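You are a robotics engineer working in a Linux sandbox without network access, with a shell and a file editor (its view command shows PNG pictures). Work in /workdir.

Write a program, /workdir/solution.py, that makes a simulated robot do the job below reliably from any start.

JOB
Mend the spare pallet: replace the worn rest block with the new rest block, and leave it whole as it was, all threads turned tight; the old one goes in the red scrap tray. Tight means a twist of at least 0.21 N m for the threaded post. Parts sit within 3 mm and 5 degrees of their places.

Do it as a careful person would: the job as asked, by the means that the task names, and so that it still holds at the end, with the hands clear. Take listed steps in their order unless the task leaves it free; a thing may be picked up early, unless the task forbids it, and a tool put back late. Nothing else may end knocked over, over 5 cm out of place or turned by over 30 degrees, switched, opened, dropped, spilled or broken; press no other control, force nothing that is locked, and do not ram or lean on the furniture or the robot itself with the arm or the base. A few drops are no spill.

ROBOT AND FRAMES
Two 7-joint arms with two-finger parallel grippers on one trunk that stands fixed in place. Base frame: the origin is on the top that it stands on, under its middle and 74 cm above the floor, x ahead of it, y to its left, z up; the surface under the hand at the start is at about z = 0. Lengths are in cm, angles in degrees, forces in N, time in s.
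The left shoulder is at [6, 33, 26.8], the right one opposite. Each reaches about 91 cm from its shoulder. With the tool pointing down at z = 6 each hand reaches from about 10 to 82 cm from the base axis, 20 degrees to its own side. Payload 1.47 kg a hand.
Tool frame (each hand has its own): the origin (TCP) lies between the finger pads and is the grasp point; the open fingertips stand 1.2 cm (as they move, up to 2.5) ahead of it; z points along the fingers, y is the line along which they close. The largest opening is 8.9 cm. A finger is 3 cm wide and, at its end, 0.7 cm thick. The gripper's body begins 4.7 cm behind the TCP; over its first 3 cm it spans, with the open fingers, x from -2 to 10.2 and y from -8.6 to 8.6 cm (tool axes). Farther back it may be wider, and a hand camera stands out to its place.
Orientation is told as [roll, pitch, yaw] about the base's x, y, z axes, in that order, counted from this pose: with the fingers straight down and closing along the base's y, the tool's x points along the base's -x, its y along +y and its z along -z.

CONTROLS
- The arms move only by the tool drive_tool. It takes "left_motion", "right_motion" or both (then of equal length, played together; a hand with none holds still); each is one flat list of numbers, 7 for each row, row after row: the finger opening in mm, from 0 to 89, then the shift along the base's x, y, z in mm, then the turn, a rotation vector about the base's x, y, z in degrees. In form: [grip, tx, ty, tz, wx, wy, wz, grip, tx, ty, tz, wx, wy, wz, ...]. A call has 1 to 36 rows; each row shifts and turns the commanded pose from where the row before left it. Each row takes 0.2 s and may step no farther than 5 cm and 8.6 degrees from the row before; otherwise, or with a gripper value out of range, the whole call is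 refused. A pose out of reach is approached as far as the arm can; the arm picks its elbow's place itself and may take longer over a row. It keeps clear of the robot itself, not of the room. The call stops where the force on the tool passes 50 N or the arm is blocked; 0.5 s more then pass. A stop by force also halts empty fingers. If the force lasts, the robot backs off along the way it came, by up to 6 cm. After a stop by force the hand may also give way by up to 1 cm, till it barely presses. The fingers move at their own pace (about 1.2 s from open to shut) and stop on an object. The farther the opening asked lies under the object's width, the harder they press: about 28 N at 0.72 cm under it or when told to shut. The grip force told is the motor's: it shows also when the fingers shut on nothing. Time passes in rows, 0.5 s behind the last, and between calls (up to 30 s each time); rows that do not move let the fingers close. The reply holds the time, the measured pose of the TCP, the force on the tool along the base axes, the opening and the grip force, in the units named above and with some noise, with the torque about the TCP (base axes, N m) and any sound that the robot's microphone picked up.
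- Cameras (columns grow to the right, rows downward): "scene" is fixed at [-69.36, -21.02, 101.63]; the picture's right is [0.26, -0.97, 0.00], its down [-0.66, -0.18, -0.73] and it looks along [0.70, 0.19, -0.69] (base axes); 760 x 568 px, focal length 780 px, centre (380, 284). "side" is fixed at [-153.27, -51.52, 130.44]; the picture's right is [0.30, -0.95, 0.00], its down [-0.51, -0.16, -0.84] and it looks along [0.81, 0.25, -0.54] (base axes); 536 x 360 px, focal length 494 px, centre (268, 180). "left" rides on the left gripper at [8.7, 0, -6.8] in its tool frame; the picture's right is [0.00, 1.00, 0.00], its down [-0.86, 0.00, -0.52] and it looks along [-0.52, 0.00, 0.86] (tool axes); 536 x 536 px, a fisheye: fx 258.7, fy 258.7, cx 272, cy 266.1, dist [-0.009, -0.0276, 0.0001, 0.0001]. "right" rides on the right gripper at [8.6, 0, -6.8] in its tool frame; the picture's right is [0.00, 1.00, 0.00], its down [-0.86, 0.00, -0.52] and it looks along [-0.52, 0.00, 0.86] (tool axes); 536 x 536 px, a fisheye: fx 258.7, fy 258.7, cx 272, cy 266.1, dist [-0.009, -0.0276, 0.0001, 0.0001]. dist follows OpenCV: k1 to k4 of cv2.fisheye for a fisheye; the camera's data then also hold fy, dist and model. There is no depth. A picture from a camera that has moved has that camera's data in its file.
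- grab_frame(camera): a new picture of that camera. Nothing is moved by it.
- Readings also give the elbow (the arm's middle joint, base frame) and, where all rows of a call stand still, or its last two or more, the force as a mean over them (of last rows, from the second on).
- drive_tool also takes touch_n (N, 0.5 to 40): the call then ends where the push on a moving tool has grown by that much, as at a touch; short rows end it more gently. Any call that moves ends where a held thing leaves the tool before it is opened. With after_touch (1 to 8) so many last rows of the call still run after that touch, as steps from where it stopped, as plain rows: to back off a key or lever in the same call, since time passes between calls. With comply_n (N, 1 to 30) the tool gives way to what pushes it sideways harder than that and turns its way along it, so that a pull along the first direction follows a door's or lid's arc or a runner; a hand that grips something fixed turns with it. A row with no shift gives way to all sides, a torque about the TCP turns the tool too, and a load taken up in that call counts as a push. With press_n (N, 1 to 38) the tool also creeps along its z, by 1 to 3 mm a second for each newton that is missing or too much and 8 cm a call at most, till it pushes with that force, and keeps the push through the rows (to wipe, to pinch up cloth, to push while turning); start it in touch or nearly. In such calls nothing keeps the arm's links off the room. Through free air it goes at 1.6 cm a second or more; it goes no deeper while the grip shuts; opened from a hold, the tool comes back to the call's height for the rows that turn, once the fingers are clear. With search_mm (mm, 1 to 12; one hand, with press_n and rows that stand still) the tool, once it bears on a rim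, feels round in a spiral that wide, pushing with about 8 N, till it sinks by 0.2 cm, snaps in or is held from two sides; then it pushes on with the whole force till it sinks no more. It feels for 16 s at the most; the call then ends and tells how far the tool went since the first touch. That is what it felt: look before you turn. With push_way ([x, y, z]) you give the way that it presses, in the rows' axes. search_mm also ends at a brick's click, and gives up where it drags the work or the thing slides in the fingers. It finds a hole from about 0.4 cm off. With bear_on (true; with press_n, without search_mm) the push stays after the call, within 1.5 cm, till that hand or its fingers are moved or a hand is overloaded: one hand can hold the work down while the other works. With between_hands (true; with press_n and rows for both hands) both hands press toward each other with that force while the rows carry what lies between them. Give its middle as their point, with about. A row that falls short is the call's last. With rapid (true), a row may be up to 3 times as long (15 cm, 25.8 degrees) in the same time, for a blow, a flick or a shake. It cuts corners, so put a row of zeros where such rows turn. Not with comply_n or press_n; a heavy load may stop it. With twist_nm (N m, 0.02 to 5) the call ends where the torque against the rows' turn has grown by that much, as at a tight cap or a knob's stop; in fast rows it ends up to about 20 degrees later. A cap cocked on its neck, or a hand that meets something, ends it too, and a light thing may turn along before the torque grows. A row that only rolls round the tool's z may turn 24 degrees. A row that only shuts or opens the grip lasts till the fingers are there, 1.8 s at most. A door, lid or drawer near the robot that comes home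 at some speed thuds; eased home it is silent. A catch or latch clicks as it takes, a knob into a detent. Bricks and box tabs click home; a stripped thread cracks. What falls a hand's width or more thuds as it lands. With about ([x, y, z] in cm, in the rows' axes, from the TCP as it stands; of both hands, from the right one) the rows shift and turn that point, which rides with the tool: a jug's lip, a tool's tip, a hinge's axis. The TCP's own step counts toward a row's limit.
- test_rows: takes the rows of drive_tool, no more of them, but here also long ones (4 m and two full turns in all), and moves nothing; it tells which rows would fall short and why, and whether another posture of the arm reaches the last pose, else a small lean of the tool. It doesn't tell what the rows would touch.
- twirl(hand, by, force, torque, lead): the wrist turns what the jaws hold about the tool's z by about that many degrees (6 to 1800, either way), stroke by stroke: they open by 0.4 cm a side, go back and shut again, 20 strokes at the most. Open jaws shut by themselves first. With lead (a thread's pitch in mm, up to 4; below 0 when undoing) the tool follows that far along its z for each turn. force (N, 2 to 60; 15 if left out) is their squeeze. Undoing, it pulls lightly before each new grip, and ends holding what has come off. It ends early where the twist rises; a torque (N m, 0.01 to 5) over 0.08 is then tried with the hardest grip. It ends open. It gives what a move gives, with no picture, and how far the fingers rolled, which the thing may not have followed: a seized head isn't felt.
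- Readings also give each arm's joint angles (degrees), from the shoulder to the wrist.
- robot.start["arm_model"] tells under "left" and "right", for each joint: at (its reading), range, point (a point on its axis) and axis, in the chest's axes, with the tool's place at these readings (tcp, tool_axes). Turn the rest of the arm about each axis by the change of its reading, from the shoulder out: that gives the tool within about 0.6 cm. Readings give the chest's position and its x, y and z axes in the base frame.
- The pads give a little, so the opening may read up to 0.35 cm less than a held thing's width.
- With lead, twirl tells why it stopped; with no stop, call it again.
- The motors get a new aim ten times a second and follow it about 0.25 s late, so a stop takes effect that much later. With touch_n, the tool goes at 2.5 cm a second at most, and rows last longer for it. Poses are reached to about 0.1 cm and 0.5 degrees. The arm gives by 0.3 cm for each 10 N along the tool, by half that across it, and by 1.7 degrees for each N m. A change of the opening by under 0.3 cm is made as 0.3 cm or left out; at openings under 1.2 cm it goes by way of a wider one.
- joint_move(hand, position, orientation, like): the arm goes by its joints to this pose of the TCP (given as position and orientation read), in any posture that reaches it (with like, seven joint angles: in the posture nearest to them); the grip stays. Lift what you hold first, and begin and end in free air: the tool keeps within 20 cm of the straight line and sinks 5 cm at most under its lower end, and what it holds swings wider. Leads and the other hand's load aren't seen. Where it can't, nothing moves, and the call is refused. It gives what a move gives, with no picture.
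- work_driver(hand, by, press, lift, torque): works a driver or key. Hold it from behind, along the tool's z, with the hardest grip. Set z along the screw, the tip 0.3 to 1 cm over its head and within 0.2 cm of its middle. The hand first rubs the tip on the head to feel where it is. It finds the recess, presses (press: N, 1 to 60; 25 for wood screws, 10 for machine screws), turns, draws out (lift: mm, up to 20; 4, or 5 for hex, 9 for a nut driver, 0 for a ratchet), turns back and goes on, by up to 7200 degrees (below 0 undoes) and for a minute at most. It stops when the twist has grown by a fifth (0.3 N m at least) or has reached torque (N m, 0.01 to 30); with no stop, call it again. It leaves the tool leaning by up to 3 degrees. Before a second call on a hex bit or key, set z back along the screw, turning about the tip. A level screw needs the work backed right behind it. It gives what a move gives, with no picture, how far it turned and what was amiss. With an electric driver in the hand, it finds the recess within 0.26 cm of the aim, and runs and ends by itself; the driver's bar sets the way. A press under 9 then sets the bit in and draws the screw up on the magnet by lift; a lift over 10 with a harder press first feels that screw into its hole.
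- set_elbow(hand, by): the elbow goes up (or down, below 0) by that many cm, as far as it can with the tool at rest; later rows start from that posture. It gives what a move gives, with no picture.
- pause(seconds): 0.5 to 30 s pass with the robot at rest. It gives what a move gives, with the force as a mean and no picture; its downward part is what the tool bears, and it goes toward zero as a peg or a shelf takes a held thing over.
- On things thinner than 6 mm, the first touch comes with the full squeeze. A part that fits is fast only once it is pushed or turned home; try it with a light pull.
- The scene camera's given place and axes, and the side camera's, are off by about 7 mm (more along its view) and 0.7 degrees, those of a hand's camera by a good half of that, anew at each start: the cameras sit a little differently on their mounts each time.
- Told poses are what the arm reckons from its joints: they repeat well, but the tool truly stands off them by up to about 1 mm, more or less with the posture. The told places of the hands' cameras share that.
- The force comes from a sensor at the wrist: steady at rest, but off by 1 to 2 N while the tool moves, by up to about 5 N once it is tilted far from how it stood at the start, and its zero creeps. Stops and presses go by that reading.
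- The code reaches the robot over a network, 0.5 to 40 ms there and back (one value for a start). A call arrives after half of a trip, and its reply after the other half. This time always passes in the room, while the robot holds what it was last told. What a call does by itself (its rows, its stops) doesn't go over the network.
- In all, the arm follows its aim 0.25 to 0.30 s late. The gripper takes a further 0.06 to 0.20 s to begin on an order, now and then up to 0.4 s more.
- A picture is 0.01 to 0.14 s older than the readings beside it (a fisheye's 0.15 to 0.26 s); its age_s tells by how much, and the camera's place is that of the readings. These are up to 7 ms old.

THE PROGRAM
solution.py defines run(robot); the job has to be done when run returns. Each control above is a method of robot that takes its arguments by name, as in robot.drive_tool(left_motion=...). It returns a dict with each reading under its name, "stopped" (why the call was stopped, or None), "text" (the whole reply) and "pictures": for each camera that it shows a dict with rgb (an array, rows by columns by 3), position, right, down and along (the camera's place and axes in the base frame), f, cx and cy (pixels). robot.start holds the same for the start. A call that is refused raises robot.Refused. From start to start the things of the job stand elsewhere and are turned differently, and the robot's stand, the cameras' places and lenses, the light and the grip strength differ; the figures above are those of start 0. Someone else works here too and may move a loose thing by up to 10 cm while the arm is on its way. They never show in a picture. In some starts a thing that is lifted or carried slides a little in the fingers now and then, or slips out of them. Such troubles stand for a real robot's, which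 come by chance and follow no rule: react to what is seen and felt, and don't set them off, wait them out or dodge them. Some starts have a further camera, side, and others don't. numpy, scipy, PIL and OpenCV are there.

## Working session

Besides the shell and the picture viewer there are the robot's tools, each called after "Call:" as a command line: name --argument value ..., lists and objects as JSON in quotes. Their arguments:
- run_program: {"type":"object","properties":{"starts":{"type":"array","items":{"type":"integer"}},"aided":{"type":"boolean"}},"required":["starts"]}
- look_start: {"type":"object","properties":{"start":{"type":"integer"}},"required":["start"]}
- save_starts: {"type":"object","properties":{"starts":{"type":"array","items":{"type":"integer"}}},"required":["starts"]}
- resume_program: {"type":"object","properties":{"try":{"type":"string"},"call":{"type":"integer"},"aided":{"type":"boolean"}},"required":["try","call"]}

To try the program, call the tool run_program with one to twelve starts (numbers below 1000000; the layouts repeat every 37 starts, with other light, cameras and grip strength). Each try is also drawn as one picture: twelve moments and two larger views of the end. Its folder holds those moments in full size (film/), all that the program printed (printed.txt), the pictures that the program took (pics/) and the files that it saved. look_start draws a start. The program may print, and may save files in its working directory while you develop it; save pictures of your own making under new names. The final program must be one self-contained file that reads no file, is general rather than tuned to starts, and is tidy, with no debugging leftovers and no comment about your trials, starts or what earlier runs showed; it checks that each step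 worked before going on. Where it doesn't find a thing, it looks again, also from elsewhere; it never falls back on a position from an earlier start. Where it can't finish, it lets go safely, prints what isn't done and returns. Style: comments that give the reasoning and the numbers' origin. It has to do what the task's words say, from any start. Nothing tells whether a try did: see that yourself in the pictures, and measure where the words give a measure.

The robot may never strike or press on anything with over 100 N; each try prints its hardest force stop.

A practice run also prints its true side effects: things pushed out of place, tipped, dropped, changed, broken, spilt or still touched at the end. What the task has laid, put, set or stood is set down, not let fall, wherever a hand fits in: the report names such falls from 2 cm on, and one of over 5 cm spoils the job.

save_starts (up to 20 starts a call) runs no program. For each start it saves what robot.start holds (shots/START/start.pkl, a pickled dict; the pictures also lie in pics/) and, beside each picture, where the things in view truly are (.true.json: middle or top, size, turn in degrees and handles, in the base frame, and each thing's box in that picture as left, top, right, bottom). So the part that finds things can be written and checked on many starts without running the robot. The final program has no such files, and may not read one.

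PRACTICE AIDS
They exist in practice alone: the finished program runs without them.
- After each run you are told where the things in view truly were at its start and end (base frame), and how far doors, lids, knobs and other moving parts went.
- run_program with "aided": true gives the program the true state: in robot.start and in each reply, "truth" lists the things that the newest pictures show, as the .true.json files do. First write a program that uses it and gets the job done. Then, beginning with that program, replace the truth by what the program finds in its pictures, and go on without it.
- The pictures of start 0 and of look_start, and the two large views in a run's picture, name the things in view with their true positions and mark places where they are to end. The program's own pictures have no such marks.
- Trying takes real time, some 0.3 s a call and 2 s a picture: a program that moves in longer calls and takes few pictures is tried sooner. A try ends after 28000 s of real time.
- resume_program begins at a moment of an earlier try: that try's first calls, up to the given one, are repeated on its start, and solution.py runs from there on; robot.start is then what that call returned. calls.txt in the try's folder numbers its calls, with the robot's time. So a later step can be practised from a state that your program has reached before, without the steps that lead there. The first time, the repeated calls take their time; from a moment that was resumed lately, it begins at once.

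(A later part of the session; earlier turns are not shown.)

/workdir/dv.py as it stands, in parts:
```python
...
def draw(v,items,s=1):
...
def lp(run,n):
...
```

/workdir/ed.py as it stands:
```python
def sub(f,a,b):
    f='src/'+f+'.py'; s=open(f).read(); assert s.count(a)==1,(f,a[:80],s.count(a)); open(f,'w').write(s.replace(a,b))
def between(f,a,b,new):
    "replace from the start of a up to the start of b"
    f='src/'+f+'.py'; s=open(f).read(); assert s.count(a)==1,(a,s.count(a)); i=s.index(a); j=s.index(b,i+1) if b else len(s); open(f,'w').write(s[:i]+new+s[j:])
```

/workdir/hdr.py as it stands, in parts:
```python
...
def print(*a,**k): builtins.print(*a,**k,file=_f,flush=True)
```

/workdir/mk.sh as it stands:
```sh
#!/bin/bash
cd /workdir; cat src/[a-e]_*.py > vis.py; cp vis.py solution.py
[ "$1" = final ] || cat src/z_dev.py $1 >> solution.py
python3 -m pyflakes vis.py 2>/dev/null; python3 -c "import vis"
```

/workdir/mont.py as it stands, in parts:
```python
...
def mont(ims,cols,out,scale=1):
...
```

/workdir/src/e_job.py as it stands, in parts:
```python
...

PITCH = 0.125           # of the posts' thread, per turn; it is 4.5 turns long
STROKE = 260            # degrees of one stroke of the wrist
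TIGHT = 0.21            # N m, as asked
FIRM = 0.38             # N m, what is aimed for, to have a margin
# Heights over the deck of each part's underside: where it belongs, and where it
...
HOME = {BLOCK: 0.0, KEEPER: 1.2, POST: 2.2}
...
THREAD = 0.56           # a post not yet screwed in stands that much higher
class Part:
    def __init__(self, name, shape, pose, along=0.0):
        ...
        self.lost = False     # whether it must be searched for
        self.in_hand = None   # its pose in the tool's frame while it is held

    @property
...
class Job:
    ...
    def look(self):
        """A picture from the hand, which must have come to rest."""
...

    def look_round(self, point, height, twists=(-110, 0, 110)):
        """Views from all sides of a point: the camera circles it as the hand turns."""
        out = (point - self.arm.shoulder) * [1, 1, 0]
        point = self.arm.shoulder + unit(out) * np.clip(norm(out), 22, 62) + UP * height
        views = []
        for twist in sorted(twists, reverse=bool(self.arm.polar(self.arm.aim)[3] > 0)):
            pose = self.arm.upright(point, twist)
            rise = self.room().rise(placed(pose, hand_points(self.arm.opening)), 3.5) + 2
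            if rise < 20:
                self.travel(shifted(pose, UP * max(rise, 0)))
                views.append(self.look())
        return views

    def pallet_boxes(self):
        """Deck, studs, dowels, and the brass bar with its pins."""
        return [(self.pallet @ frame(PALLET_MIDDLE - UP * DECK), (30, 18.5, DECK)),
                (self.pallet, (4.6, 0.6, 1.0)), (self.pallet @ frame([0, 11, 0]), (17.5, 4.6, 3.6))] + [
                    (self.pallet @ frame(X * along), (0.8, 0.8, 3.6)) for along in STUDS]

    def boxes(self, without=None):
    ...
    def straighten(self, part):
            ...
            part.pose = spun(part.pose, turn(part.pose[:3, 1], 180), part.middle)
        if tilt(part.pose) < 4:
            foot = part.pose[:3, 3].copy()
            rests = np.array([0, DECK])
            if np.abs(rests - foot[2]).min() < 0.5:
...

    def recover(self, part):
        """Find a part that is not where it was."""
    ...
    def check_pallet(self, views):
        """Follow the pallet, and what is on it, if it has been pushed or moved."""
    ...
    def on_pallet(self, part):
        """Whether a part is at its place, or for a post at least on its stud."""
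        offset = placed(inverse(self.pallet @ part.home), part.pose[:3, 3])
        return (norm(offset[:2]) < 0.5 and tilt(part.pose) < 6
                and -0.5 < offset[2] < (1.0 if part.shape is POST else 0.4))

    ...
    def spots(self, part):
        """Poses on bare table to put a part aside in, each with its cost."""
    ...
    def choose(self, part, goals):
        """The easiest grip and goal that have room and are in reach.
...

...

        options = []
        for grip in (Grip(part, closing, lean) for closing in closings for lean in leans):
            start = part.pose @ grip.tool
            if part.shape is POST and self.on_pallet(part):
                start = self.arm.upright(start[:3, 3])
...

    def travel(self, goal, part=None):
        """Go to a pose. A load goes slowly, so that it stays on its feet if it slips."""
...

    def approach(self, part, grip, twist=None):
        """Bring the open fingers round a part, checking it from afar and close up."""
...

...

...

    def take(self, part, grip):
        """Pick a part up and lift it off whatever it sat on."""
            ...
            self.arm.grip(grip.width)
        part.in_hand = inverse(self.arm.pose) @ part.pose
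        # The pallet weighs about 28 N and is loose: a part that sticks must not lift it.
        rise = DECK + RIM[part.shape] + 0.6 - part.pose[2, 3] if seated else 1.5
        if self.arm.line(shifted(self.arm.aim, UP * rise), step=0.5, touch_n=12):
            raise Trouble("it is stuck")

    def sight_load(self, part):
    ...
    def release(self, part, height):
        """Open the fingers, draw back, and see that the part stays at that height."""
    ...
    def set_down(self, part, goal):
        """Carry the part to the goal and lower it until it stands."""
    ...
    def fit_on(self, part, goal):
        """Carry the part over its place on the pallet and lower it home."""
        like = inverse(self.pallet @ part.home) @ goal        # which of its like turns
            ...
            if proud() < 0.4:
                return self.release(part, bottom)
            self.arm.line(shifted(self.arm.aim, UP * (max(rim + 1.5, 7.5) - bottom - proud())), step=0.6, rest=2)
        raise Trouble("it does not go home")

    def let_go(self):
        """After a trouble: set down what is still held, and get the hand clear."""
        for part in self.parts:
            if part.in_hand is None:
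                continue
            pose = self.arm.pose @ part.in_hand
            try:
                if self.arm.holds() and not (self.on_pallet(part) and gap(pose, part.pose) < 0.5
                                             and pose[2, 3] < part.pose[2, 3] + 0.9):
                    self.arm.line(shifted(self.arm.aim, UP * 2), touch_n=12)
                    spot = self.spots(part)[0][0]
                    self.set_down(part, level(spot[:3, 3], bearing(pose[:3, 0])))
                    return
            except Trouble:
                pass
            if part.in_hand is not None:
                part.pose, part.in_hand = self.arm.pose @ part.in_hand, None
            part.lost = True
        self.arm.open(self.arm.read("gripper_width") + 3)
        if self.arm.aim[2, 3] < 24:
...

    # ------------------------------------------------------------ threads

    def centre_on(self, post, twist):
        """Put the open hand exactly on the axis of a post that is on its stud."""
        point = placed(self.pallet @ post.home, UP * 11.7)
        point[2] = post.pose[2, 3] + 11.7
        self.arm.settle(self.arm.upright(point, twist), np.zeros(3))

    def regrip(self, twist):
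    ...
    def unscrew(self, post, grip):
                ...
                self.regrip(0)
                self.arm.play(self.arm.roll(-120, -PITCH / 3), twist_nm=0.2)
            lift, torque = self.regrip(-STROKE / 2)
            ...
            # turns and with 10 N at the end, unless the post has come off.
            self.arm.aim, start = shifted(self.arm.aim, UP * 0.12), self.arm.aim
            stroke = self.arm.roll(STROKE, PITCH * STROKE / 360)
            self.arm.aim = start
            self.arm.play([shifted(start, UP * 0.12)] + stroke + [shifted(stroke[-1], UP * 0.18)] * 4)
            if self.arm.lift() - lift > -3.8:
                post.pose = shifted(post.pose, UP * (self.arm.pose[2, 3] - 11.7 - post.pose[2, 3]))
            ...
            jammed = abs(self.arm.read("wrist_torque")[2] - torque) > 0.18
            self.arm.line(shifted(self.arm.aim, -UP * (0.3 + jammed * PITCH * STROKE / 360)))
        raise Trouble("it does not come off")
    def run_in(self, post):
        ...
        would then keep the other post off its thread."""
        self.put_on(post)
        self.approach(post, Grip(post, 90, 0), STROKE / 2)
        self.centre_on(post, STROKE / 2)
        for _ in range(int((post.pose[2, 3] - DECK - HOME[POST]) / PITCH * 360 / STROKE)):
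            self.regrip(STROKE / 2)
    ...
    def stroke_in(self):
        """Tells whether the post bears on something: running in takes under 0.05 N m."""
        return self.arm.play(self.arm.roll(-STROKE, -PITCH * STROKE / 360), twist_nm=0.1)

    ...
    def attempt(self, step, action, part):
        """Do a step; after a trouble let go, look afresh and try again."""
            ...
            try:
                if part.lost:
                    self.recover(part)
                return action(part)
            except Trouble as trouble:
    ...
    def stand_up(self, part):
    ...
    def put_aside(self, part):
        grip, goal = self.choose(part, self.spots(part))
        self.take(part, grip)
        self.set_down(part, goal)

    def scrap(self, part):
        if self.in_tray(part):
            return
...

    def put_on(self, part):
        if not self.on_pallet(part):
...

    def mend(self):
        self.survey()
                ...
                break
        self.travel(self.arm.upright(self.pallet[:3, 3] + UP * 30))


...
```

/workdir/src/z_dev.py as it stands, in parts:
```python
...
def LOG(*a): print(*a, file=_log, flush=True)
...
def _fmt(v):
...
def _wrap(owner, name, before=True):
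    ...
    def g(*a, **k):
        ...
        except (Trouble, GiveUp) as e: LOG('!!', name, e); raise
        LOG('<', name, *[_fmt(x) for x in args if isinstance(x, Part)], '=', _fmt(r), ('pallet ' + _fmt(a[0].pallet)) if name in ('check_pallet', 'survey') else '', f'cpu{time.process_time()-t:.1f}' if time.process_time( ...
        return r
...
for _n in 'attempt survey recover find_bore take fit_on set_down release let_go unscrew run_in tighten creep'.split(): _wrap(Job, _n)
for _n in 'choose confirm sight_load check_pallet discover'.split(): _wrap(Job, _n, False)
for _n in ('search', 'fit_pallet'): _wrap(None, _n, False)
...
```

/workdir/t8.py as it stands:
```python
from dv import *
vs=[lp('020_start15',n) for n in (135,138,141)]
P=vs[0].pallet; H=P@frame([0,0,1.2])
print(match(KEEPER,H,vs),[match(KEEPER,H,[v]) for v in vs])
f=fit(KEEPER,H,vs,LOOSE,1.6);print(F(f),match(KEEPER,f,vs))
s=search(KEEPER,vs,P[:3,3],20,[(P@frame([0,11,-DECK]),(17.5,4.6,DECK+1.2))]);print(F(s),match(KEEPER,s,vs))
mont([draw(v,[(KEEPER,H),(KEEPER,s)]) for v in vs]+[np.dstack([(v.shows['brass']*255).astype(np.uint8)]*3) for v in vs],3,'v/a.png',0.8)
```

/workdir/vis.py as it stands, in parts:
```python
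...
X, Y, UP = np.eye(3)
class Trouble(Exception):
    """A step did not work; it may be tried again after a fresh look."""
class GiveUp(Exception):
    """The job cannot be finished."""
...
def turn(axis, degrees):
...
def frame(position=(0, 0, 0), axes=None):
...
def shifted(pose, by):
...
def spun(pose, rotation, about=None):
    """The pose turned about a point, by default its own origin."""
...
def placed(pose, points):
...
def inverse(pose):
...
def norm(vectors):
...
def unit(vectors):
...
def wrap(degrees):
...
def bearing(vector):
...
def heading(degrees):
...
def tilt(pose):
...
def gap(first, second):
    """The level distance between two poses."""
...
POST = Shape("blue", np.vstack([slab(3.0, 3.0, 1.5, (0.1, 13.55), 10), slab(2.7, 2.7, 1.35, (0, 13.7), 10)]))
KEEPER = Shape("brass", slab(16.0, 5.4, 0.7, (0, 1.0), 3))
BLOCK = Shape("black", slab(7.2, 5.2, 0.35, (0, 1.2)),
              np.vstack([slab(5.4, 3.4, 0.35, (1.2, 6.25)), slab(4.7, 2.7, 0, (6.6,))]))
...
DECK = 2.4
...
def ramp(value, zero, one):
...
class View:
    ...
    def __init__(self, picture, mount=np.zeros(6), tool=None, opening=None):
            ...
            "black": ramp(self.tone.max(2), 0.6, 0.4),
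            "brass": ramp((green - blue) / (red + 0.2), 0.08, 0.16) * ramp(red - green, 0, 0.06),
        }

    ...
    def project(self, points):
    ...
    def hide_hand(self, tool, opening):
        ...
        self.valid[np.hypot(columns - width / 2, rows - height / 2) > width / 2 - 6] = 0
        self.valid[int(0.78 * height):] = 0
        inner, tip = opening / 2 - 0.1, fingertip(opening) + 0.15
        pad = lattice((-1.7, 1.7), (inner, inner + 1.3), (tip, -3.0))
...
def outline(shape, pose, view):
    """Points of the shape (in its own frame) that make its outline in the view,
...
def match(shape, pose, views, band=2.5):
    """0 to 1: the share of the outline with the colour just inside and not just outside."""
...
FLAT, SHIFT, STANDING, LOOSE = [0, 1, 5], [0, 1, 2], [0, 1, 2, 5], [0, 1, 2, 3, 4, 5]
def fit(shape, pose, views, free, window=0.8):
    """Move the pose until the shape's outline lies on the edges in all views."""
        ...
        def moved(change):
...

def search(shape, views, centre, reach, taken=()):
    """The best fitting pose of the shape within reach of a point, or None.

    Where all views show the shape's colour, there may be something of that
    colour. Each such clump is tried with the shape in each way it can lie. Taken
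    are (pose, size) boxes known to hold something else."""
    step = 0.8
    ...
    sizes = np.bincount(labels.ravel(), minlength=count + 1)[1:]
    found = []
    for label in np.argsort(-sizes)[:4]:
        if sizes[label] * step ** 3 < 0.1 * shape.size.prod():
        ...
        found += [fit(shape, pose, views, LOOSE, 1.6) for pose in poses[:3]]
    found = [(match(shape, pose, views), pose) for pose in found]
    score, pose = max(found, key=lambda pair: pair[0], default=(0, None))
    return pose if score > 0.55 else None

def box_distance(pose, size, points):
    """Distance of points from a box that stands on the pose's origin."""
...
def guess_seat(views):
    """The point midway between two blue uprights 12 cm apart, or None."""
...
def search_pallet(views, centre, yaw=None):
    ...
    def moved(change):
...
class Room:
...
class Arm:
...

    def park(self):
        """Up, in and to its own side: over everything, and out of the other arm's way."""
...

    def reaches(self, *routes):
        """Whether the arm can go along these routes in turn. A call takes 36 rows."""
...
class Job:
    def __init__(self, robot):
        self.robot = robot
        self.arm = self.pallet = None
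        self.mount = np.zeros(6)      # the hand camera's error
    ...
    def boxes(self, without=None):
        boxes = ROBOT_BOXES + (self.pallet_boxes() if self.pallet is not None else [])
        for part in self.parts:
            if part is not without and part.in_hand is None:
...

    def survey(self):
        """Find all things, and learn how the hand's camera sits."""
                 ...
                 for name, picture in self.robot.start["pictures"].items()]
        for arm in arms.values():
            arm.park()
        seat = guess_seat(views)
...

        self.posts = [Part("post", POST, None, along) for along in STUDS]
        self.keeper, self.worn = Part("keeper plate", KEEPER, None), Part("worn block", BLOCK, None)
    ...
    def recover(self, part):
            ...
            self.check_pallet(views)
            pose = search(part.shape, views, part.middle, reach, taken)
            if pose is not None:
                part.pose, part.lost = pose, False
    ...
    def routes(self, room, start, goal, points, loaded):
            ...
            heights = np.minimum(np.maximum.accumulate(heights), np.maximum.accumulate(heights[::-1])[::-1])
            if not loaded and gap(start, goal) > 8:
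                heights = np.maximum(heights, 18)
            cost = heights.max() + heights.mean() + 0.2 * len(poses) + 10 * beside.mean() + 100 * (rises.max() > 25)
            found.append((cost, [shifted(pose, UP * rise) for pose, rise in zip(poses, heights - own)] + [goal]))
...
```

View /workdir/v/a.png

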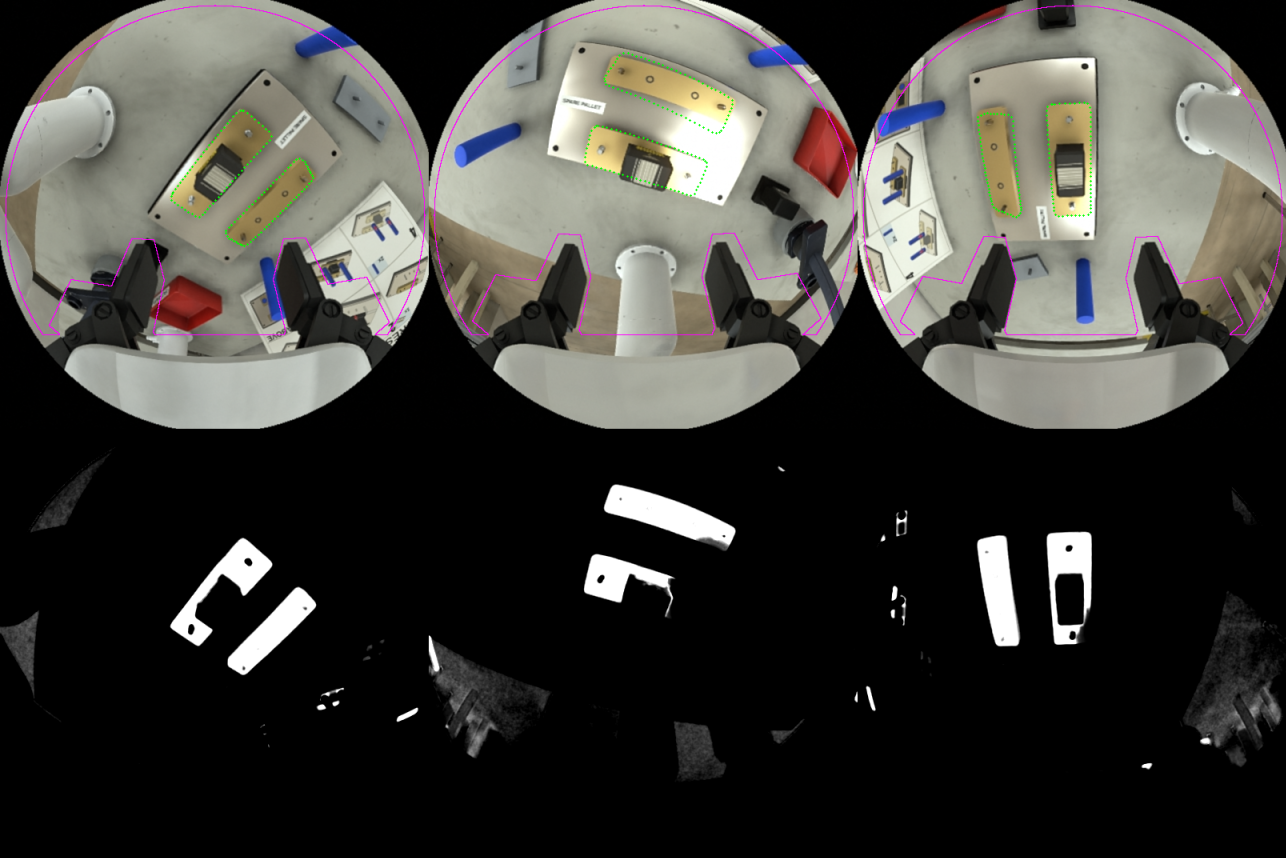

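```bash
cd /workdir && python3 - <<'E'
from ed import *
sub('b_vis','''            "brass": ramp((green - blue) / (red + 0.2), 0.08, 0.16) * ramp(red - green, 0, 0.06),
''','''            # In glare, red and green both run into their limit.
            "brass": ramp((green - blue) / (red + 0.2), 0.08, 0.16)
            * np.maximum(ramp(red - green, 0, 0.06), ramp(rgb[..., 0], 235, 248)),
''')
sub('b_vis','''def search(shape, views, centre, reach, taken=()):
    """The best fitting pose of the shape within reach of a point, or None.

    Where all views show the shape's colour, there may be something of that
    colour. Each such clump is tried with the shape in each way it can lie. Taken
    are (pose, size) boxes known to hold something else."""''','''def search(shape, views, centre, reach, taken, likely=()):
    """The best fitting pose of the shape within reach of a point, or None.

    Where all views show the shape's colour, there may be something of that
    colour. Each such clump is tried with the shape in each way it can lie, and so
    are the likely poses. Taken are (pose, size) boxes that hold something else."""''')
sub('b_vis','''    found = []
    for label in np.argsort(-sizes)[:4]:''','''    found = [fit(shape, pose, views, LOOSE, 1.6) for pose in likely]
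    for label in np.argsort(-sizes)[:4]:''')
sub('b_vis','''    found = [(match(shape, pose, views), pose) for pose in found]
''','''    found = [(match(shape, pose, views), pose) for pose in found
             if all(box_distance(*box, placed(pose, shape.middle)) > 0.3 for box in taken)]
''')
between('d_arm','    def park(self)','    def reaches(self','''    def rise(self):
        """Straight up, to where the hand is over everything on the table."""
        self.line(shifted(self.aim, UP * max(36 - self.aim[2, 3], 0)), step=4)

    def park(self):
        """Out of the other arm's way. A wall may stand close by, so the hand first
        draws in along its own arm, and then feels its way round to straight ahead."""
        self.rise()
        now = self.polar(self.aim)
        drawn = np.r_[now[0], min(now[1], 23), now[2:]]
        self.follow(self.swing(now, drawn), 4)
        if self.play(self.swing(drawn, np.r_[0, drawn[1:]])[1:], touch_n=8):
            touched = self.polar(self.aim)
            self.play(self.swing(touched, touched + [np.sign(now[0]) * 10, 0, 0, 0, 0, 0])[1:])

''')
between('e_job','        for arm in arms.values():\n            arm.park()','        self.posts = [Part','''        for side, way in ((None, 0), ("left", -40), ("right", 40)):
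            if side:          # the first pictures did not do: look from over the middle
                self.use(arms, side)
                views = self.look_round(self.arm.shoulder + heading(way) * 26, 36)
            seat = guess_seat(views)
            if seat is None:
                continue
            self.use(arms, "left" if seat[1] > 0 else "right")
            views = self.look_round(seat, 29, (-120, -60, 0, 60, 120))
            seat = guess_seat(views)
            pallet = None if seat is None else search_pallet(views, seat)
            self.pallet = None if pallet is None else fit_pallet(pallet, views, self.mount)
            if self.pallet is not None:
                break
        else:
            raise GiveUp("the pallet is nowhere to be seen")

''')
sub('e_job','''    def survey(self):''','''    def use(self, arms, side):
        """Work with one arm, and keep the other one aside."""
        self.arm, self.idle = arms[side], arms["left" if side == "right" else "right"]
        self.idle.park()
        self.arm.rise()
        self.arm.open(8.9)

    def survey(self):''')
sub('e_job','self.arm = self.pallet = None','self.arm = self.idle = self.pallet = None')
sub('e_job','''        boxes = ROBOT_BOXES + (self.pallet_boxes() if self.pallet is not None else [])
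''','''        boxes = ROBOT_BOXES + [(frame(self.idle.aim[:3, 3] - UP * 3), (14, 17, 30))]
        if self.pallet is not None:
            boxes += self.pallet_boxes()
''')
sub('e_job','''            if not loaded and gap(start, goal) > 8:
                heights = np.maximum(heights, 18)
''','''            if not loaded:
                away = np.array([min(gap(pose, start), gap(pose, goal)) for pose in poses])
                heights = np.maximum(heights, np.minimum(own + away, 18))
''')
sub('e_job','''            pose = search(part.shape, views, part.middle, reach, taken)
''','''            likely = [self.pallet @ part.home, part.pose, shifted(part.pose, -UP * part.pose[2, 3])]
            # Its place on the pallet may have been taken by its twin.
            pose = search(part.shape, views, part.middle, reach, taken, likely if part is not self.tray else ())
''')
E
./mk.sh; python3 t8.py; awk '/attempt screw post 2/,/> take/' runs/020_start10/log.txt | head -3;  grep -n '!!' -B7 -A22 runs/020_start10/log.txt | grep -v test_rows | sed -e 's/ q \[[^]]*\]//; s/, / /g; s/  */ /g' | cut -c1-130 | head -40
```

```text
0.7407074 [np.float32(0.85052925), np.float32(0.5066129), np.float32(0.86498)]
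[26.94 22.74  3.59]y-135.0t2.2 0.7364428
[34.06 16.13  4.36]y45.4t32.3 0.60259485
> attempt screw post 2 on  <post [ 51.97 -18.45   0.  ]y-149.9t0.0>
> run_in <post [ 51.97 -18.45   0.  ]y-149.9t0.0>
  #260 test_rows every row is in reach
403- #276 t450.4 n5 [31.47 -26.69 18.73] [0.1 0.3 -165.8] F [-0.1 -0.2 -0.4] T -0.01 w 2.96 25.0 
404- #277 t451.9 n5 [31.47 -26.69 18.7] [0.1 0.0 -165.4] F [-0.3 -0.4 -0.2] T -0.01 w 2.96 25.6 
405- #278 t453.8 n7 touch_n=5 [31.55 -26.76 17.56] [0.1 0.2 -165.4] F [0.3 -0.1 1.1] T -0.02 w 2.96 25.7 STOP row 6 (right hand): 
406-> release <post [ 51.98 -18.44 0. ]y-149.9t0.0 hand [-0.29 -0.06 12.2 ]y179.9t179.8> 5.16
407- #279 t454.9 n1 [31.49 -26.66 17.55] [0.1 0.2 -165.4] F [-0.14 -0.31 1.05] T -0.02 w 4.37 0.1 
408- #280 t457.2 n9 [31.48 -26.72 26.59] [0.1 0.2 -165.4] F [-0.35 -0.39 0.76] T -0.01 w 4.37 0.0 
409- #281 picture
410:!! confirm it is not where it was
411:!! release it is not where it was
412:!! fit_on it is not where it was
413:!! run_in it is not where it was
414-> let_go
415- #282 t458.7 n1 [31.48 -26.72 26.58] [0.1 0.2 -165.4] F [-0.24 -0.35 0.62] T -0.02 w 7.36 0.0 
416-< let_go = None 
417-> recover <post [ 31.3 -26.79 5.16]y-165.3t0.0 LOST>
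419- #284 t462.6 n16 [31.23 -26.77 24.06] [0.0 -0.3 -56.2] F [-0.34 -0.3 0.7] T -0.02 w 7.36 0.0 
420- #285 picture
422- #287 t466.5 n16 [31.25 -26.74 24.06] [0.1 -0.3 -166.3] F [-0.38 -0.09 0.62] T -0.01 w 7.36 0.0 
423- #288 picture
425- #290 t470.5 n16 [31.21 -26.72 24.07] [-0.1 -0.1 83.6] F [-0.43 -0.17 0.91] T -0.01 w 7.36 0.1 
426- #291 picture
427-< fit_pallet = [ 27.03 -22.39 2.4 ]y-45.5t0.0 
428-< check_pallet = None pallet [ 27. -22.45 2.4 ]y-45.5t0.0 
429-< search = [ 31.18 -26.68 5.19]y0.3t12.5 
430-< recover <post [ 31.18 -26.68 5.19]y0.3t12.5> = None cpu1.4
431-> run_in <post [ 31.18 -26.68 5.19]y0.3t12.5>
434-< choose <post [ 31.18 -26.68 5.19]y0.3t12.5> = (<grip w3.0 lean0 [ 0. 0. 11.7]> [ 31.2 -26.73 4.6 ]y14.5t0.0) 
435-> take <post [ 31.18 -26.68 5.19]y0.3t12.5> <grip w3.0 lean0 [ 0. 0. 11.7]>
```

```bash
cd /workdir && cat > t9.py <<'E'
from dv import *
import re,sys
# in-hand truth against fits, for all sight_load pictures
SH={'post':(POST,'threaded post'),'keeper':(KEEPER,'keeper plate'),'new':(BLOCK,'new rest block')}
for run in sys.argv[1:]:
    last=None
    for l in open(f'runs/{run}/log.txt'):
        m=re.match(r'  #(\d+) picture',l)
        if m: last=int(m.group(1))
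        if l.startswith('< sight_load'):
            v=lp(run,last); name,pose,ih=[p for p in v.parts if p[2] is not None][0]; sh,tn=SH[name.split()[0]]
            g=v.tool@ih; t=min([t for t in v.all if t['name']==tn],key=lambda t:norm(np.array(t['centre'])-placed(g,sh.middle)),default=None)
            a=fit(sh,g,[v],STANDING,.8); b=fit(sh,g,[v],LOOSE,.8)
            c=np.array(t['centre'])
            print(run[4:],name[:4],'true tilt',t['tilt'],'prior',placed(g,sh.middle)-c,'stand',placed(a,sh.middle)-c,f'{match(sh,a,[v]):.2f}','loose',placed(b,sh.middle)-c,f't{tilt(b):.1f}', '' if sh is POST else f"yaw {wrap(2*(bearing(g[:3,0])-t['yaw']))/2:.1f} {wrap(2*(bearing(a[:3,0])-t['yaw']))/2:.1f}")
E
python3 t9.py 019_start2 019_start5 020_start4 020_start34 020_start10 020_start0; for r in 019_start2 019_start5 020_start4 020_start34 020_start10 020_start0; do echo $r $(grep -c search_mm runs/$r/log.txt); done
```

```text
start2 new  true tilt 0 prior [-0.04 -0.02  0.41] stand [-0.26 -0.08  0.07] 0.93 loose [-0.29 -0.13  0.09] t1.4 yaw -0.0 -0.3
start2 new  true tilt 0 prior [-0.26 -0.09  0.73] stand [-0.19  0.02  0.07] 0.84 loose [-0.25 -0.09  0.12] t1.3 yaw -0.8 -0.6
start2 keep true tilt 0 prior [-0.15 -0.12 -0.  ] stand [-0.24 -0.19  0.04] 0.91 loose [-0.24 -0.19  0.04] t0.4 yaw 0.2 0.1
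start2 post true tilt 0 prior [-0.21 -0.01 -0.04] stand [-0.13 -0.16 -0.01] 0.95 loose [-0.33 -0.1  -0.17] t1.0 
start2 post true tilt 1 prior [-0.22 -0.06 -0.09] stand [-0.17 -0.12 -0.02] 0.90 loose [-0.33 -0.02 -0.13] t1.4 
start5 new  true tilt 0 prior [ 0.03 -0.05 -0.03] stand [ 0.01 -0.03  0.02] 0.96 loose [ 0.02 -0.    0.01] t1.0 yaw 0.3 0.0
start5 keep true tilt 0 prior [-0.09  0.2  -0.  ] stand [-0.12 -0.04  0.03] 0.93 loose [-0.1  -0.07  0.03] t0.4 yaw 0.2 0.1
start5 post true tilt 0 prior [-0.01 -0.1  -0.03] stand [-0.01 -0.06  0.04] 0.98 loose [-0.14 -0.18 -0.08] t1.3 
start5 post true tilt 0 prior [ 0.02 -0.05 -0.02] stand [-0.04 -0.02 -0.03] 0.99 loose [-0.06 -0.05 -0.03] t0.5 
start4 new  true tilt 0 prior [ 0.33 -0.24 -0.02] stand [0.21 0.02 0.02] 0.80 loose [ 0.21  0.09 -0.02] t2.9 yaw 0.2 0.2
start4 keep true tilt 0 prior [ 0.08  0.06 -0.04] stand [ 0.11 -0.06  0.02] 0.85 loose [ 0.11 -0.06  0.01] t0.3 yaw -0.8 -0.5
start4 post true tilt 0 prior [ 0.24 -0.03 -0.  ] stand [ 0.02  0.07 -0.58] 0.87 loose [ 0.05  0.08 -0.09] t1.4 
start4 post true tilt 1 prior [0.04 0.13 0.02] stand [0.27 0.03 0.11] 0.96 loose [ 0.14  0.17 -0.45] t0.5 
start34 new  true tilt 0 prior [ 0.01 -0.1  -0.  ] stand [ 0.16 -0.03  0.08] 0.97 loose [ 0.15 -0.02  0.08] t0.3 yaw 0.1 -0.0
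start34 keep true tilt 1 prior [ 0.06 -0.03  0.03] stand [ 0.18 -0.02  0.08] 0.95 loose [ 0.18 -0.02  0.08] t0.8 yaw 2.1 0.1
start34 post true tilt 0 prior [-0.02 -0.05 -0.03] stand [ 0.1  -0.   -0.03] 1.00 loose [ 0.04 -0.03 -0.07] t0.6 
start34 post true tilt 0 prior [ 0.1   0.02 -0.08] stand [ 0.13  0.   -0.08] 0.99 loose [-0.05  0.07 -0.21] t1.6 
start10 new  true tilt 0 prior [ 0.04  0.04 -0.03] stand [ 0.09  0.11 -0.01] 0.81 loose [ 0.02  0.03 -0.08] t1.9 yaw -0.5 -0.5
start10 keep true tilt 0 prior [0.07 0.14 0.  ] stand [0.03 0.07 0.01] 0.94 loose [0.03 0.07 0.02] t0.5 yaw -0.4 -0.8
start10 post true tilt 0 prior [-0.03  0.14  0.  ] stand [0.03 0.12 0.08] 0.98 loose [-0.13 -0.05 -0.09] t1.5 
start10 post true tilt 0 prior [0.07 0.07 0.01] stand [-0.22  0.02 -0.61] 0.87 loose [-0.04  0.05 -0.01] t0.8 
start10 post true tilt 1 prior [-0.1  -0.08 -0.03] stand [-0.    0.01 -0.02] 1.00 loose [-0.1  0.  -0.1] t1.1 
start0 new  true tilt 0 prior [ 0.12 -0.16 -0.05] stand [-0.01 -0.2  -0.02] 0.99 loose [ 0.08 -0.26  0.04] t2.0 yaw -0.4 -0.3
start0 keep true tilt 0 prior [-0.22 -0.21 -0.02] stand [ 0.04 -0.27 -0.02] 0.98 loose [ 0.04 -0.27 -0.02] t0.9 yaw 0.1 -0.0
start0 post true tilt 0 prior [ 0.05  0.02 -0.  ] stand [ 0.05 -0.25 -0.03] 0.95 loose [-0.09 -0.22 -0.09] t1.1 
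start0 post true tilt 1 prior [ 0.19 -0.16  0.02] stand [-0.04 -0.07 -0.46] 0.93 loose [-0.1  -0.07 -0.5 ] t1.0 
019_start2 3
019_start5 1
020_start4 1
020_start34 1
020_start10 0
020_start0 0
```

```bash
cd /workdir && cat > t10.py <<'E'
from dv import *
import re
ims=[]
for run,k in (('020_start10',3),('020_start4',2),('020_start0',3)):
    ns=[];last=None
    for l in open(f'runs/{run}/log.txt'):
        m=re.match(r'  #(\d+) picture',l)
        if m: last=int(m.group(1))
        if l.startswith('< sight_load'): ns.append(last)
    v=lp(run,ns[k]); ih=[p for p in v.parts if p[2] is not None][0][2]; g=v.tool@ih; a=fit(POST,g,[v],STANDING,.8)
    print(run,ns[k],match(POST,g,[v]),match(POST,a,[v]))
    im=draw(v,[(POST,a)],2)
    for p in outline(POST,g,v)[1]: cv2.circle(im,tuple(int(round(x)) for x in (p+.5)*2-.5),1,(255,0,0),-1)
    ims.append(im[380:1000,330:750])
mont(ims,3,'v/a.png')
E
python3 t10.py
```

```text
020_start10 273 0.9534911 0.87443006
020_start4 213 0.86964357 0.8729695
020_start0 275 0.7048044 0.9299013
```

View /workdir/v/a.png

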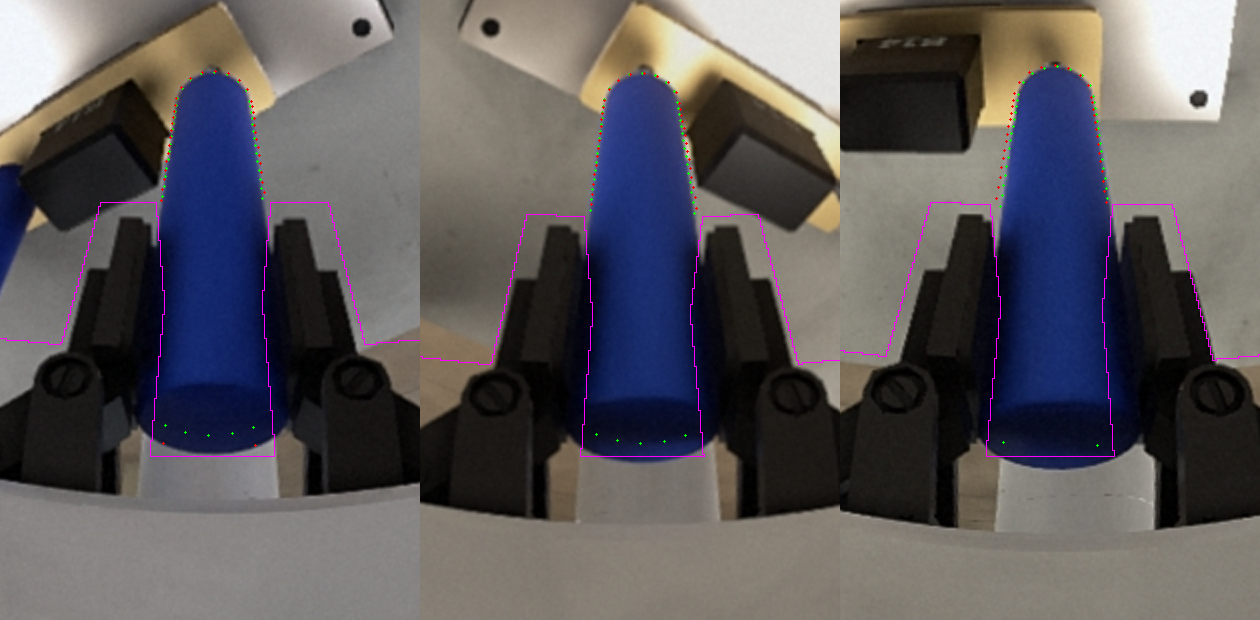

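```bash
cd /workdir && cat > t11.py <<'E'
from dv import *
for run,n in (('020_start10',273),('020_start4',213),('020_start0',275)):
    v=lp(run,n); col=v.rgb[:,262:282].astype(float).mean(1)
    g=np.abs(np.diff(col[:,1])); 
    print([ (x,round(v.project(placed(v.tool,[x,0,-4.7]))[1])) for x in (1.5,2,2.5,3,3.5)], 'post top',round(v.project(placed(v.tool,[-1.5,0,-2]))[1]), v.centre, [(i,int(g[i])) for i in range(425,470) if g[i]>5])
E
python3 t11.py
```

```text
[(1.5, 452), (2, 447), (2.5, 441), (3, 434), (3.5, 427)] post top 416 [272.  266.1] [(445, 8), (446, 16)]
[(1.5, 463), (2, 459), (2.5, 454), (3, 448), (3.5, 442)] post top 423 [272.  266.1] [(451, 5)]
[(1.5, 468), (2, 464), (2.5, 459), (3, 453), (3.5, 446)] post top 424 [272.  266.1] [(465, 9)]
```

```bash
cd /workdir && python3 - <<'E'
from ed import *
sub('b_vis','''        self.valid[int(0.78 * height):] = 0
''','''        self.valid[int(self.project(placed(tool, [3.3, 0, -4.7]))[1]):] = 0
''')
between('e_job','    def look_round(self','    def pallet_boxes(','''    def look_round(self, point, height, twists=(-110, 0, 110)):
        """Views from all sides of a point: the camera circles it as the hand turns.
        Where the hand has no room, it looks from farther out in front of the arm."""
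        out = (point - self.arm.shoulder) * [1, 1, 0]
        point = self.arm.shoulder + unit(out) * np.clip(norm(out), 22, 62) + UP * height
        aside = unit((self.arm.shoulder + X * 30 - point) * [1, 1, 0])
        room, views = self.room(), []
        for twist in sorted(twists, reverse=bool(self.arm.polar(self.arm.aim)[3] > 0)):
            for distance in (0, 6, 12, 18):
                pose = self.arm.upright(point + aside * distance, twist)
                rise = max(room.rise(placed(pose, hand_points(self.arm.opening)), 3.5) + 2, 0)
                route = self.find_route(shifted(pose, UP * rise)) if rise < 14 else None
                if route:
                    self.arm.follow(route, 4)
                    views.append(self.look())
                    break
        return views or [self.look()]

''')
between('e_job','    def travel(self','    def approach(','''    def find_route(self, goal, part=None):
        """The best route to a pose that the arm can follow, or None."""
        points = hand_points(self.arm.opening)
        if part:
            points = np.vstack([points, placed(part.in_hand, shape_points(part.shape))])
        routes = self.routes(self.room(), self.arm.aim, goal, points, bool(part))
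        return next((route for route in routes[:12] if self.arm.reaches(route)), None)

    def travel(self, goal, part=None):
        """Go to a pose. A load goes slowly, so that it stays on its feet if it slips."""
        route = self.find_route(goal, part)
        if not route:
            raise Trouble("the arm finds no way there")
        self.arm.follow(route, 1.6 if part else 4)

''')
sub('e_job','''        if self.arm.line(shifted(self.arm.aim, UP * rise), step=0.5, touch_n=12):
            raise Trouble("it is stuck")''','''        if self.arm.line(shifted(self.arm.aim, UP * rise), step=0.5, touch_n=12):
            part.in_hand, part.lost = None, True
            raise Trouble("it is stuck")''')
sub('e_job','''        """Carry the part over its place on the pallet and lower it home."""''','''        """Carry the part over its place on the pallet and lower it home, still held."""''')
sub('e_job','''                return self.release(part, bottom)
''','''                return
''')
between('e_job','    def let_go(self','    # ------------------------------------------------------------ threads','''    def let_go(self):
        """After a trouble: set down what is still held, and get the hand clear."""
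        for part in self.parts:
            if part.in_hand is not None and self.arm.holds():
                try:
                    self.arm.line(shifted(self.arm.aim, UP * 2), step=0.5, touch_n=12)
                    part.pose = self.arm.pose @ part.in_hand
                    self.set_down(part, self.choose(part, self.spots(part))[1])
                except Trouble:
                    if self.arm.holds():      # no way to a better spot: down where it is
                        self.arm.line(shifted(self.arm.aim, -UP * 30), step=0.5, touch_n=3)
            if part.in_hand is not None:
                part.pose, part.in_hand, part.lost = self.arm.pose @ part.in_hand, None, True
        # Empty fingers stay as they are: opening could knock over what fell beside them.
        self.arm.open(self.arm.read("gripper_width") + 1.4 * (self.arm.read("gripper_force") > 5))
        if self.arm.aim[2, 3] < 24:
            self.arm.line(self.arm.aim @ frame(-UP * 6), step=0.5, touch_n=15)

''')
sub('e_job','''        point[2] = post.pose[2, 3] + 11.7
''','''        point[2] = post.pose[2, 3] + 11.7
        self.arm.play(self.arm.roll(twist - self.arm.polar(self.arm.aim)[3]))
''')
sub('e_job','''        self.put_on(post)
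        self.approach(post, Grip(post, 90, 0), STROKE / 2)
        self.centre_on(post, STROKE / 2)
''','''        if self.on_pallet(post):
            self.approach(post, Grip(post, 90, 0), STROKE / 2)
        else:
            # On the thread's mouth a post can lean far over, so it gets its first
            # stroke before the fingers open.
            goal = self.fetch(post)
            twist = self.arm.polar(goal @ inverse(post.in_hand))[3]
            self.fit_on(post, spun(goal, turn(UP, STROKE / 2 - twist)))
            post.pose, post.in_hand = shifted(self.pallet @ post.home, UP * (THREAD - LEAD)), None
            self.stroke_in()
            self.arm.open(5.2)
        self.centre_on(post, STROKE / 2)
''')
sub('e_job',' - DECK - HOME[POST]) / PITCH * 360 / STROKE)):',' - DECK - HOME[POST]) / LEAD)):')
sub('e_job','self.arm.roll(-STROKE, -PITCH * STROKE / 360), twist_nm','self.arm.roll(-STROKE, -LEAD), twist_nm')
sub('e_job','self.arm.roll(STROKE, PITCH * STROKE / 360)','self.arm.roll(STROKE, LEAD)')
sub('e_job','jammed * PITCH * STROKE / 360','jammed * LEAD')
sub('e_job','self.arm.roll(-120, -PITCH / 3)','self.arm.roll(-STROKE / 2, -LEAD / 2)')
sub('e_job','''PITCH = 0.125           # of the posts' thread, per turn; it is 4.5 turns long
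STROKE = 260            # degrees of one stroke of the wrist
''','''STROKE = 260            # degrees of one stroke of the wrist
LEAD = 0.125 * STROKE / 360     # how far a post goes in a stroke, at 1.25 mm pitch
''')
sub('e_job','''            self.arm.aim, start = shifted(self.arm.aim, UP * 0.12), self.arm.aim
            stroke = self.arm.roll(STROKE, LEAD)
            self.arm.aim = start
            self.arm.play([shifted(start, UP * 0.12)] + stroke + [shifted(stroke[-1], UP * 0.18)] * 4)
''','''            stroke = [shifted(pose, UP * 0.12) for pose in [self.arm.aim] + self.arm.roll(STROKE, LEAD)]
            self.arm.play(stroke + [shifted(stroke[-1], UP * 0.18)] * 4)
''')
between('e_job','    def put_on(self','    def mend(','''    def fetch(self, part):
        """Pick a part up for its place on the pallet; tells the pose it is to have."""
        self.stand_up(part)
        grip, goal = self.choose(part, [(self.pallet @ part.home, 0)])
        self.take(part, grip)
        return goal

    def put_on(self, part):
        if not self.on_pallet(part):
            self.fit_on(part, self.fetch(part))
            self.release(part, DECK + HOME[part.shape])
        if not self.on_pallet(part):
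            raise Trouble("it is not at its place")

    def inspect(self, _):
        """A last look from all sides at the pallet, and at the tray."""
        views = self.look_round(self.pallet[:3, 3], 28)
        self.check_pallet(views)
        for part in self.posts + [self.keeper, self.new]:
            part.pose = fit(part.shape, self.pallet @ part.home, views, STANDING)
            if match(part.shape, part.pose, views) < 0.35 or not self.on_pallet(part):
                raise Trouble(f"the {part.name} is not at its place")
        for part in (self.tray, self.worn):
            part.lost = match(part.shape, fit(part.shape, part.pose, views, FLAT), views, 1.5) < 0.3

''')
sub('e_job','''        self.travel(self.arm.upright(self.pallet[:3, 3] + UP * 30))
''','''        self.attempt("check the pallet", self.inspect, None)
        self.attempt("keep the worn block in the tray", self.scrap, self.worn)
''')
sub('e_job','''                if part.lost:
                    self.recover(part)
                return action(part)''','''                for thing in self.parts:
                    if thing.lost:
                        self.recover(thing)
                return action(part)''')
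sub('e_job','''        self.take(part, grip)
        self.travel(shifted(goal, UP * 7) @ inverse(part.in_hand), part)
''','''        self.take(part, grip)
        # Over the rim's height all the way, since the tray may have been moved.
        self.arm.line(shifted(self.arm.aim, UP * max(6.5 - (self.arm.pose @ part.in_hand)[2, 3], 0)), step=1.2)
        self.travel(shifted(goal, UP * 6.5) @ inverse(part.in_hand), part)
''')
sub('e_job','''        return (norm(offset[:2]) < 0.5 and tilt(part.pose) < 6
                and -0.5 < offset[2] < (1.0 if part.shape is POST else 0.4))''','''        return (norm(offset[:2]) < 0.5 and -0.5 < offset[2] < (0.8 if part.shape is POST else 0.35)
                and tilt(part.pose) < (3 if offset[2] > 0.35 else 6))''')
sub('e_job','        if tilt(part.pose) < 4:','        if tilt(part.pose) < (5 if part.shape is BLOCK else 3):')
sub('e_job','rests = np.array([0, DECK])','rests = np.array([0, 0.4, DECK])')
sub('e_job','''        options = []
        for grip in (Grip(part, closing, lean) for closing in closings for lean in leans):
''','''        options = []
        grips = [part.grip] if part.in_hand is not None else [Grip(part, *way) for way in itertools.product(closings, leans)]
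        for grip in grips:
''')
sub('e_job','''        self.in_hand = None   # its pose in the tool's frame while it is held
''','''        self.grip = self.in_hand = None       # while it is held: how, and its pose in the tool's frame
''')
sub('e_job','''        part.in_hand = inverse(self.arm.pose) @ part.pose
''','''        part.grip, part.in_hand = grip, inverse(self.arm.pose) @ part.pose
''')
sub('z_dev',"check_pallet discover'","check_pallet discover inspect'")
sub('z_dev',"""        LOG('<', name,""","""        if name == 'inspect': LOG('INSPECT', *[_fmt(q) for q in a[0].parts])
        LOG('<', name,""")
E
./mk.sh; python3 t9.py 020_start4 020_start10 020_start0 | grep post; sed -n '/def choose/,/handling/p' src/e_job.py
```

```text
start4 post true tilt 0 prior [ 0.24 -0.03 -0.  ] stand [ 0.32 -0.02  0.08] 0.89 loose [ 0.01  0.08 -0.14] t1.6 
start4 post true tilt 1 prior [0.04 0.13 0.02] stand [0.32 0.01 0.17] 0.94 loose [ 0.08  0.22 -0.06] t1.7 
start10 post true tilt 0 prior [-0.03  0.14  0.  ] stand [0.03 0.12 0.08] 0.98 loose [-0.13 -0.05 -0.09] t1.5 
start10 post true tilt 0 prior [0.07 0.07 0.01] stand [0.03 0.08 0.04] 0.98 loose [-0.17  0.02 -0.11] t1.6 
start10 post true tilt 1 prior [-0.1  -0.08 -0.03] stand [-0.    0.01 -0.02] 1.00 loose [-0.09  0.   -0.09] t1.1 
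start0 post true tilt 0 prior [ 0.05  0.02 -0.  ] stand [ 0.07 -0.25  0.02] 0.94 loose [-0.12 -0.22 -0.11] t1.2 
start0 post true tilt 1 prior [ 0.19 -0.16  0.02] stand [ 0.16 -0.27  0.09] 0.90 loose [-0.12 -0.05 -0.13] t2.0 
    def choose(self, part, goals):
        """The easiest grip and goal that have room and are in reach.

        Goals are (pose, cost); all of a part's like turns are tried too."""
        lying = tilt(part.pose) > 40
        round_ways = range(0, 360, 30)
        if part.shape is POST:
            across = np.cross(UP, part.pose[:3, 2]) @ part.pose[:3, :3]
            closings = [bearing(across), bearing(-across)] if lying else round_ways
        else:
            closings = (90, 270, 0, 180) if part.shape is BLOCK else (90, 270)
        leans = (45, -45, 60, -60, 75, -75, 90, -90) if lying else (0, 12, -12, 24, -24)
        if part.shape is POST and self.on_pallet(part):
            closings, leans = (90,), (0,)
        room = self.room(part)

        def awkward(tool, opening):
            _, distance, _, twist, *lean = self.arm.polar(tool)
            wrist = norm((tool[:3, 3] - 25 * tool[:3, 2] - self.arm.shoulder)[:2])
            return (room.tightness(placed(tool, hand_points(opening))) + 2 * (twist / 90) ** 2
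                    + 100 * (abs(twist) > MAX_TWIST + 25) + 0.2 * max(abs(twist) - MAX_TWIST, 0)
                    + 0.1 * norm(np.array(lean)) + 0.8 * max(19 - wrist, 0))

        options = []
        grips = [part.grip] if part.in_hand is not None else [Grip(part, *way) for way in itertools.product(closings, leans)]
        for grip in grips:
            start = part.pose @ grip.tool
            if part.shape is POST and self.on_pallet(part):
                start = self.arm.upright(start[:3, 3])
            cost = awkward(start, grip.opening) + (3 if grip.width > 4 and part.shape is BLOCK else 0)
            if cost > 100:
                continue
            for goal, extra in goals:
                for spin in round_ways if part.shape is POST or lying else (0, 180):
                    end = goal @ level([0, 0, 0], spin) @ grip.tool
                    swing = abs(self.arm.polar(end)[3] - self.arm.polar(start)[3])
                    options.append((cost + extra + awkward(end, grip.width + 1.2) + swing / 60, grip, start, end))
        options.sort(key=lambda option: option[0])
        hand, ways_in = hand_points(self.arm.opening), {}
        failures = 0
        for _, grip, start, end in options:
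            if grip not in ways_in:
                routes = self.routes(self.room(), self.arm.aim, start @ frame(-UP * 9), hand, False)
                ways_in[grip] = next((route + [start] for route in routes[:3]
                                      if self.arm.reaches(route + [start])), None)
            if ways_in[grip] is None:
                continue
            load = np.vstack([hand, placed(inverse(grip.tool), shape_points(part.shape))])
            routes = self.routes(room, start, end, load, True)
            if any(self.arm.reaches(ways_in[grip], route) for route in routes[:3]):
                return grip, end @ inverse(grip.tool)
            failures += 1
            if failures > 20:
                break
        raise Trouble("the hand cannot get at it")

    # ------------------------------------------------------------ handling
```

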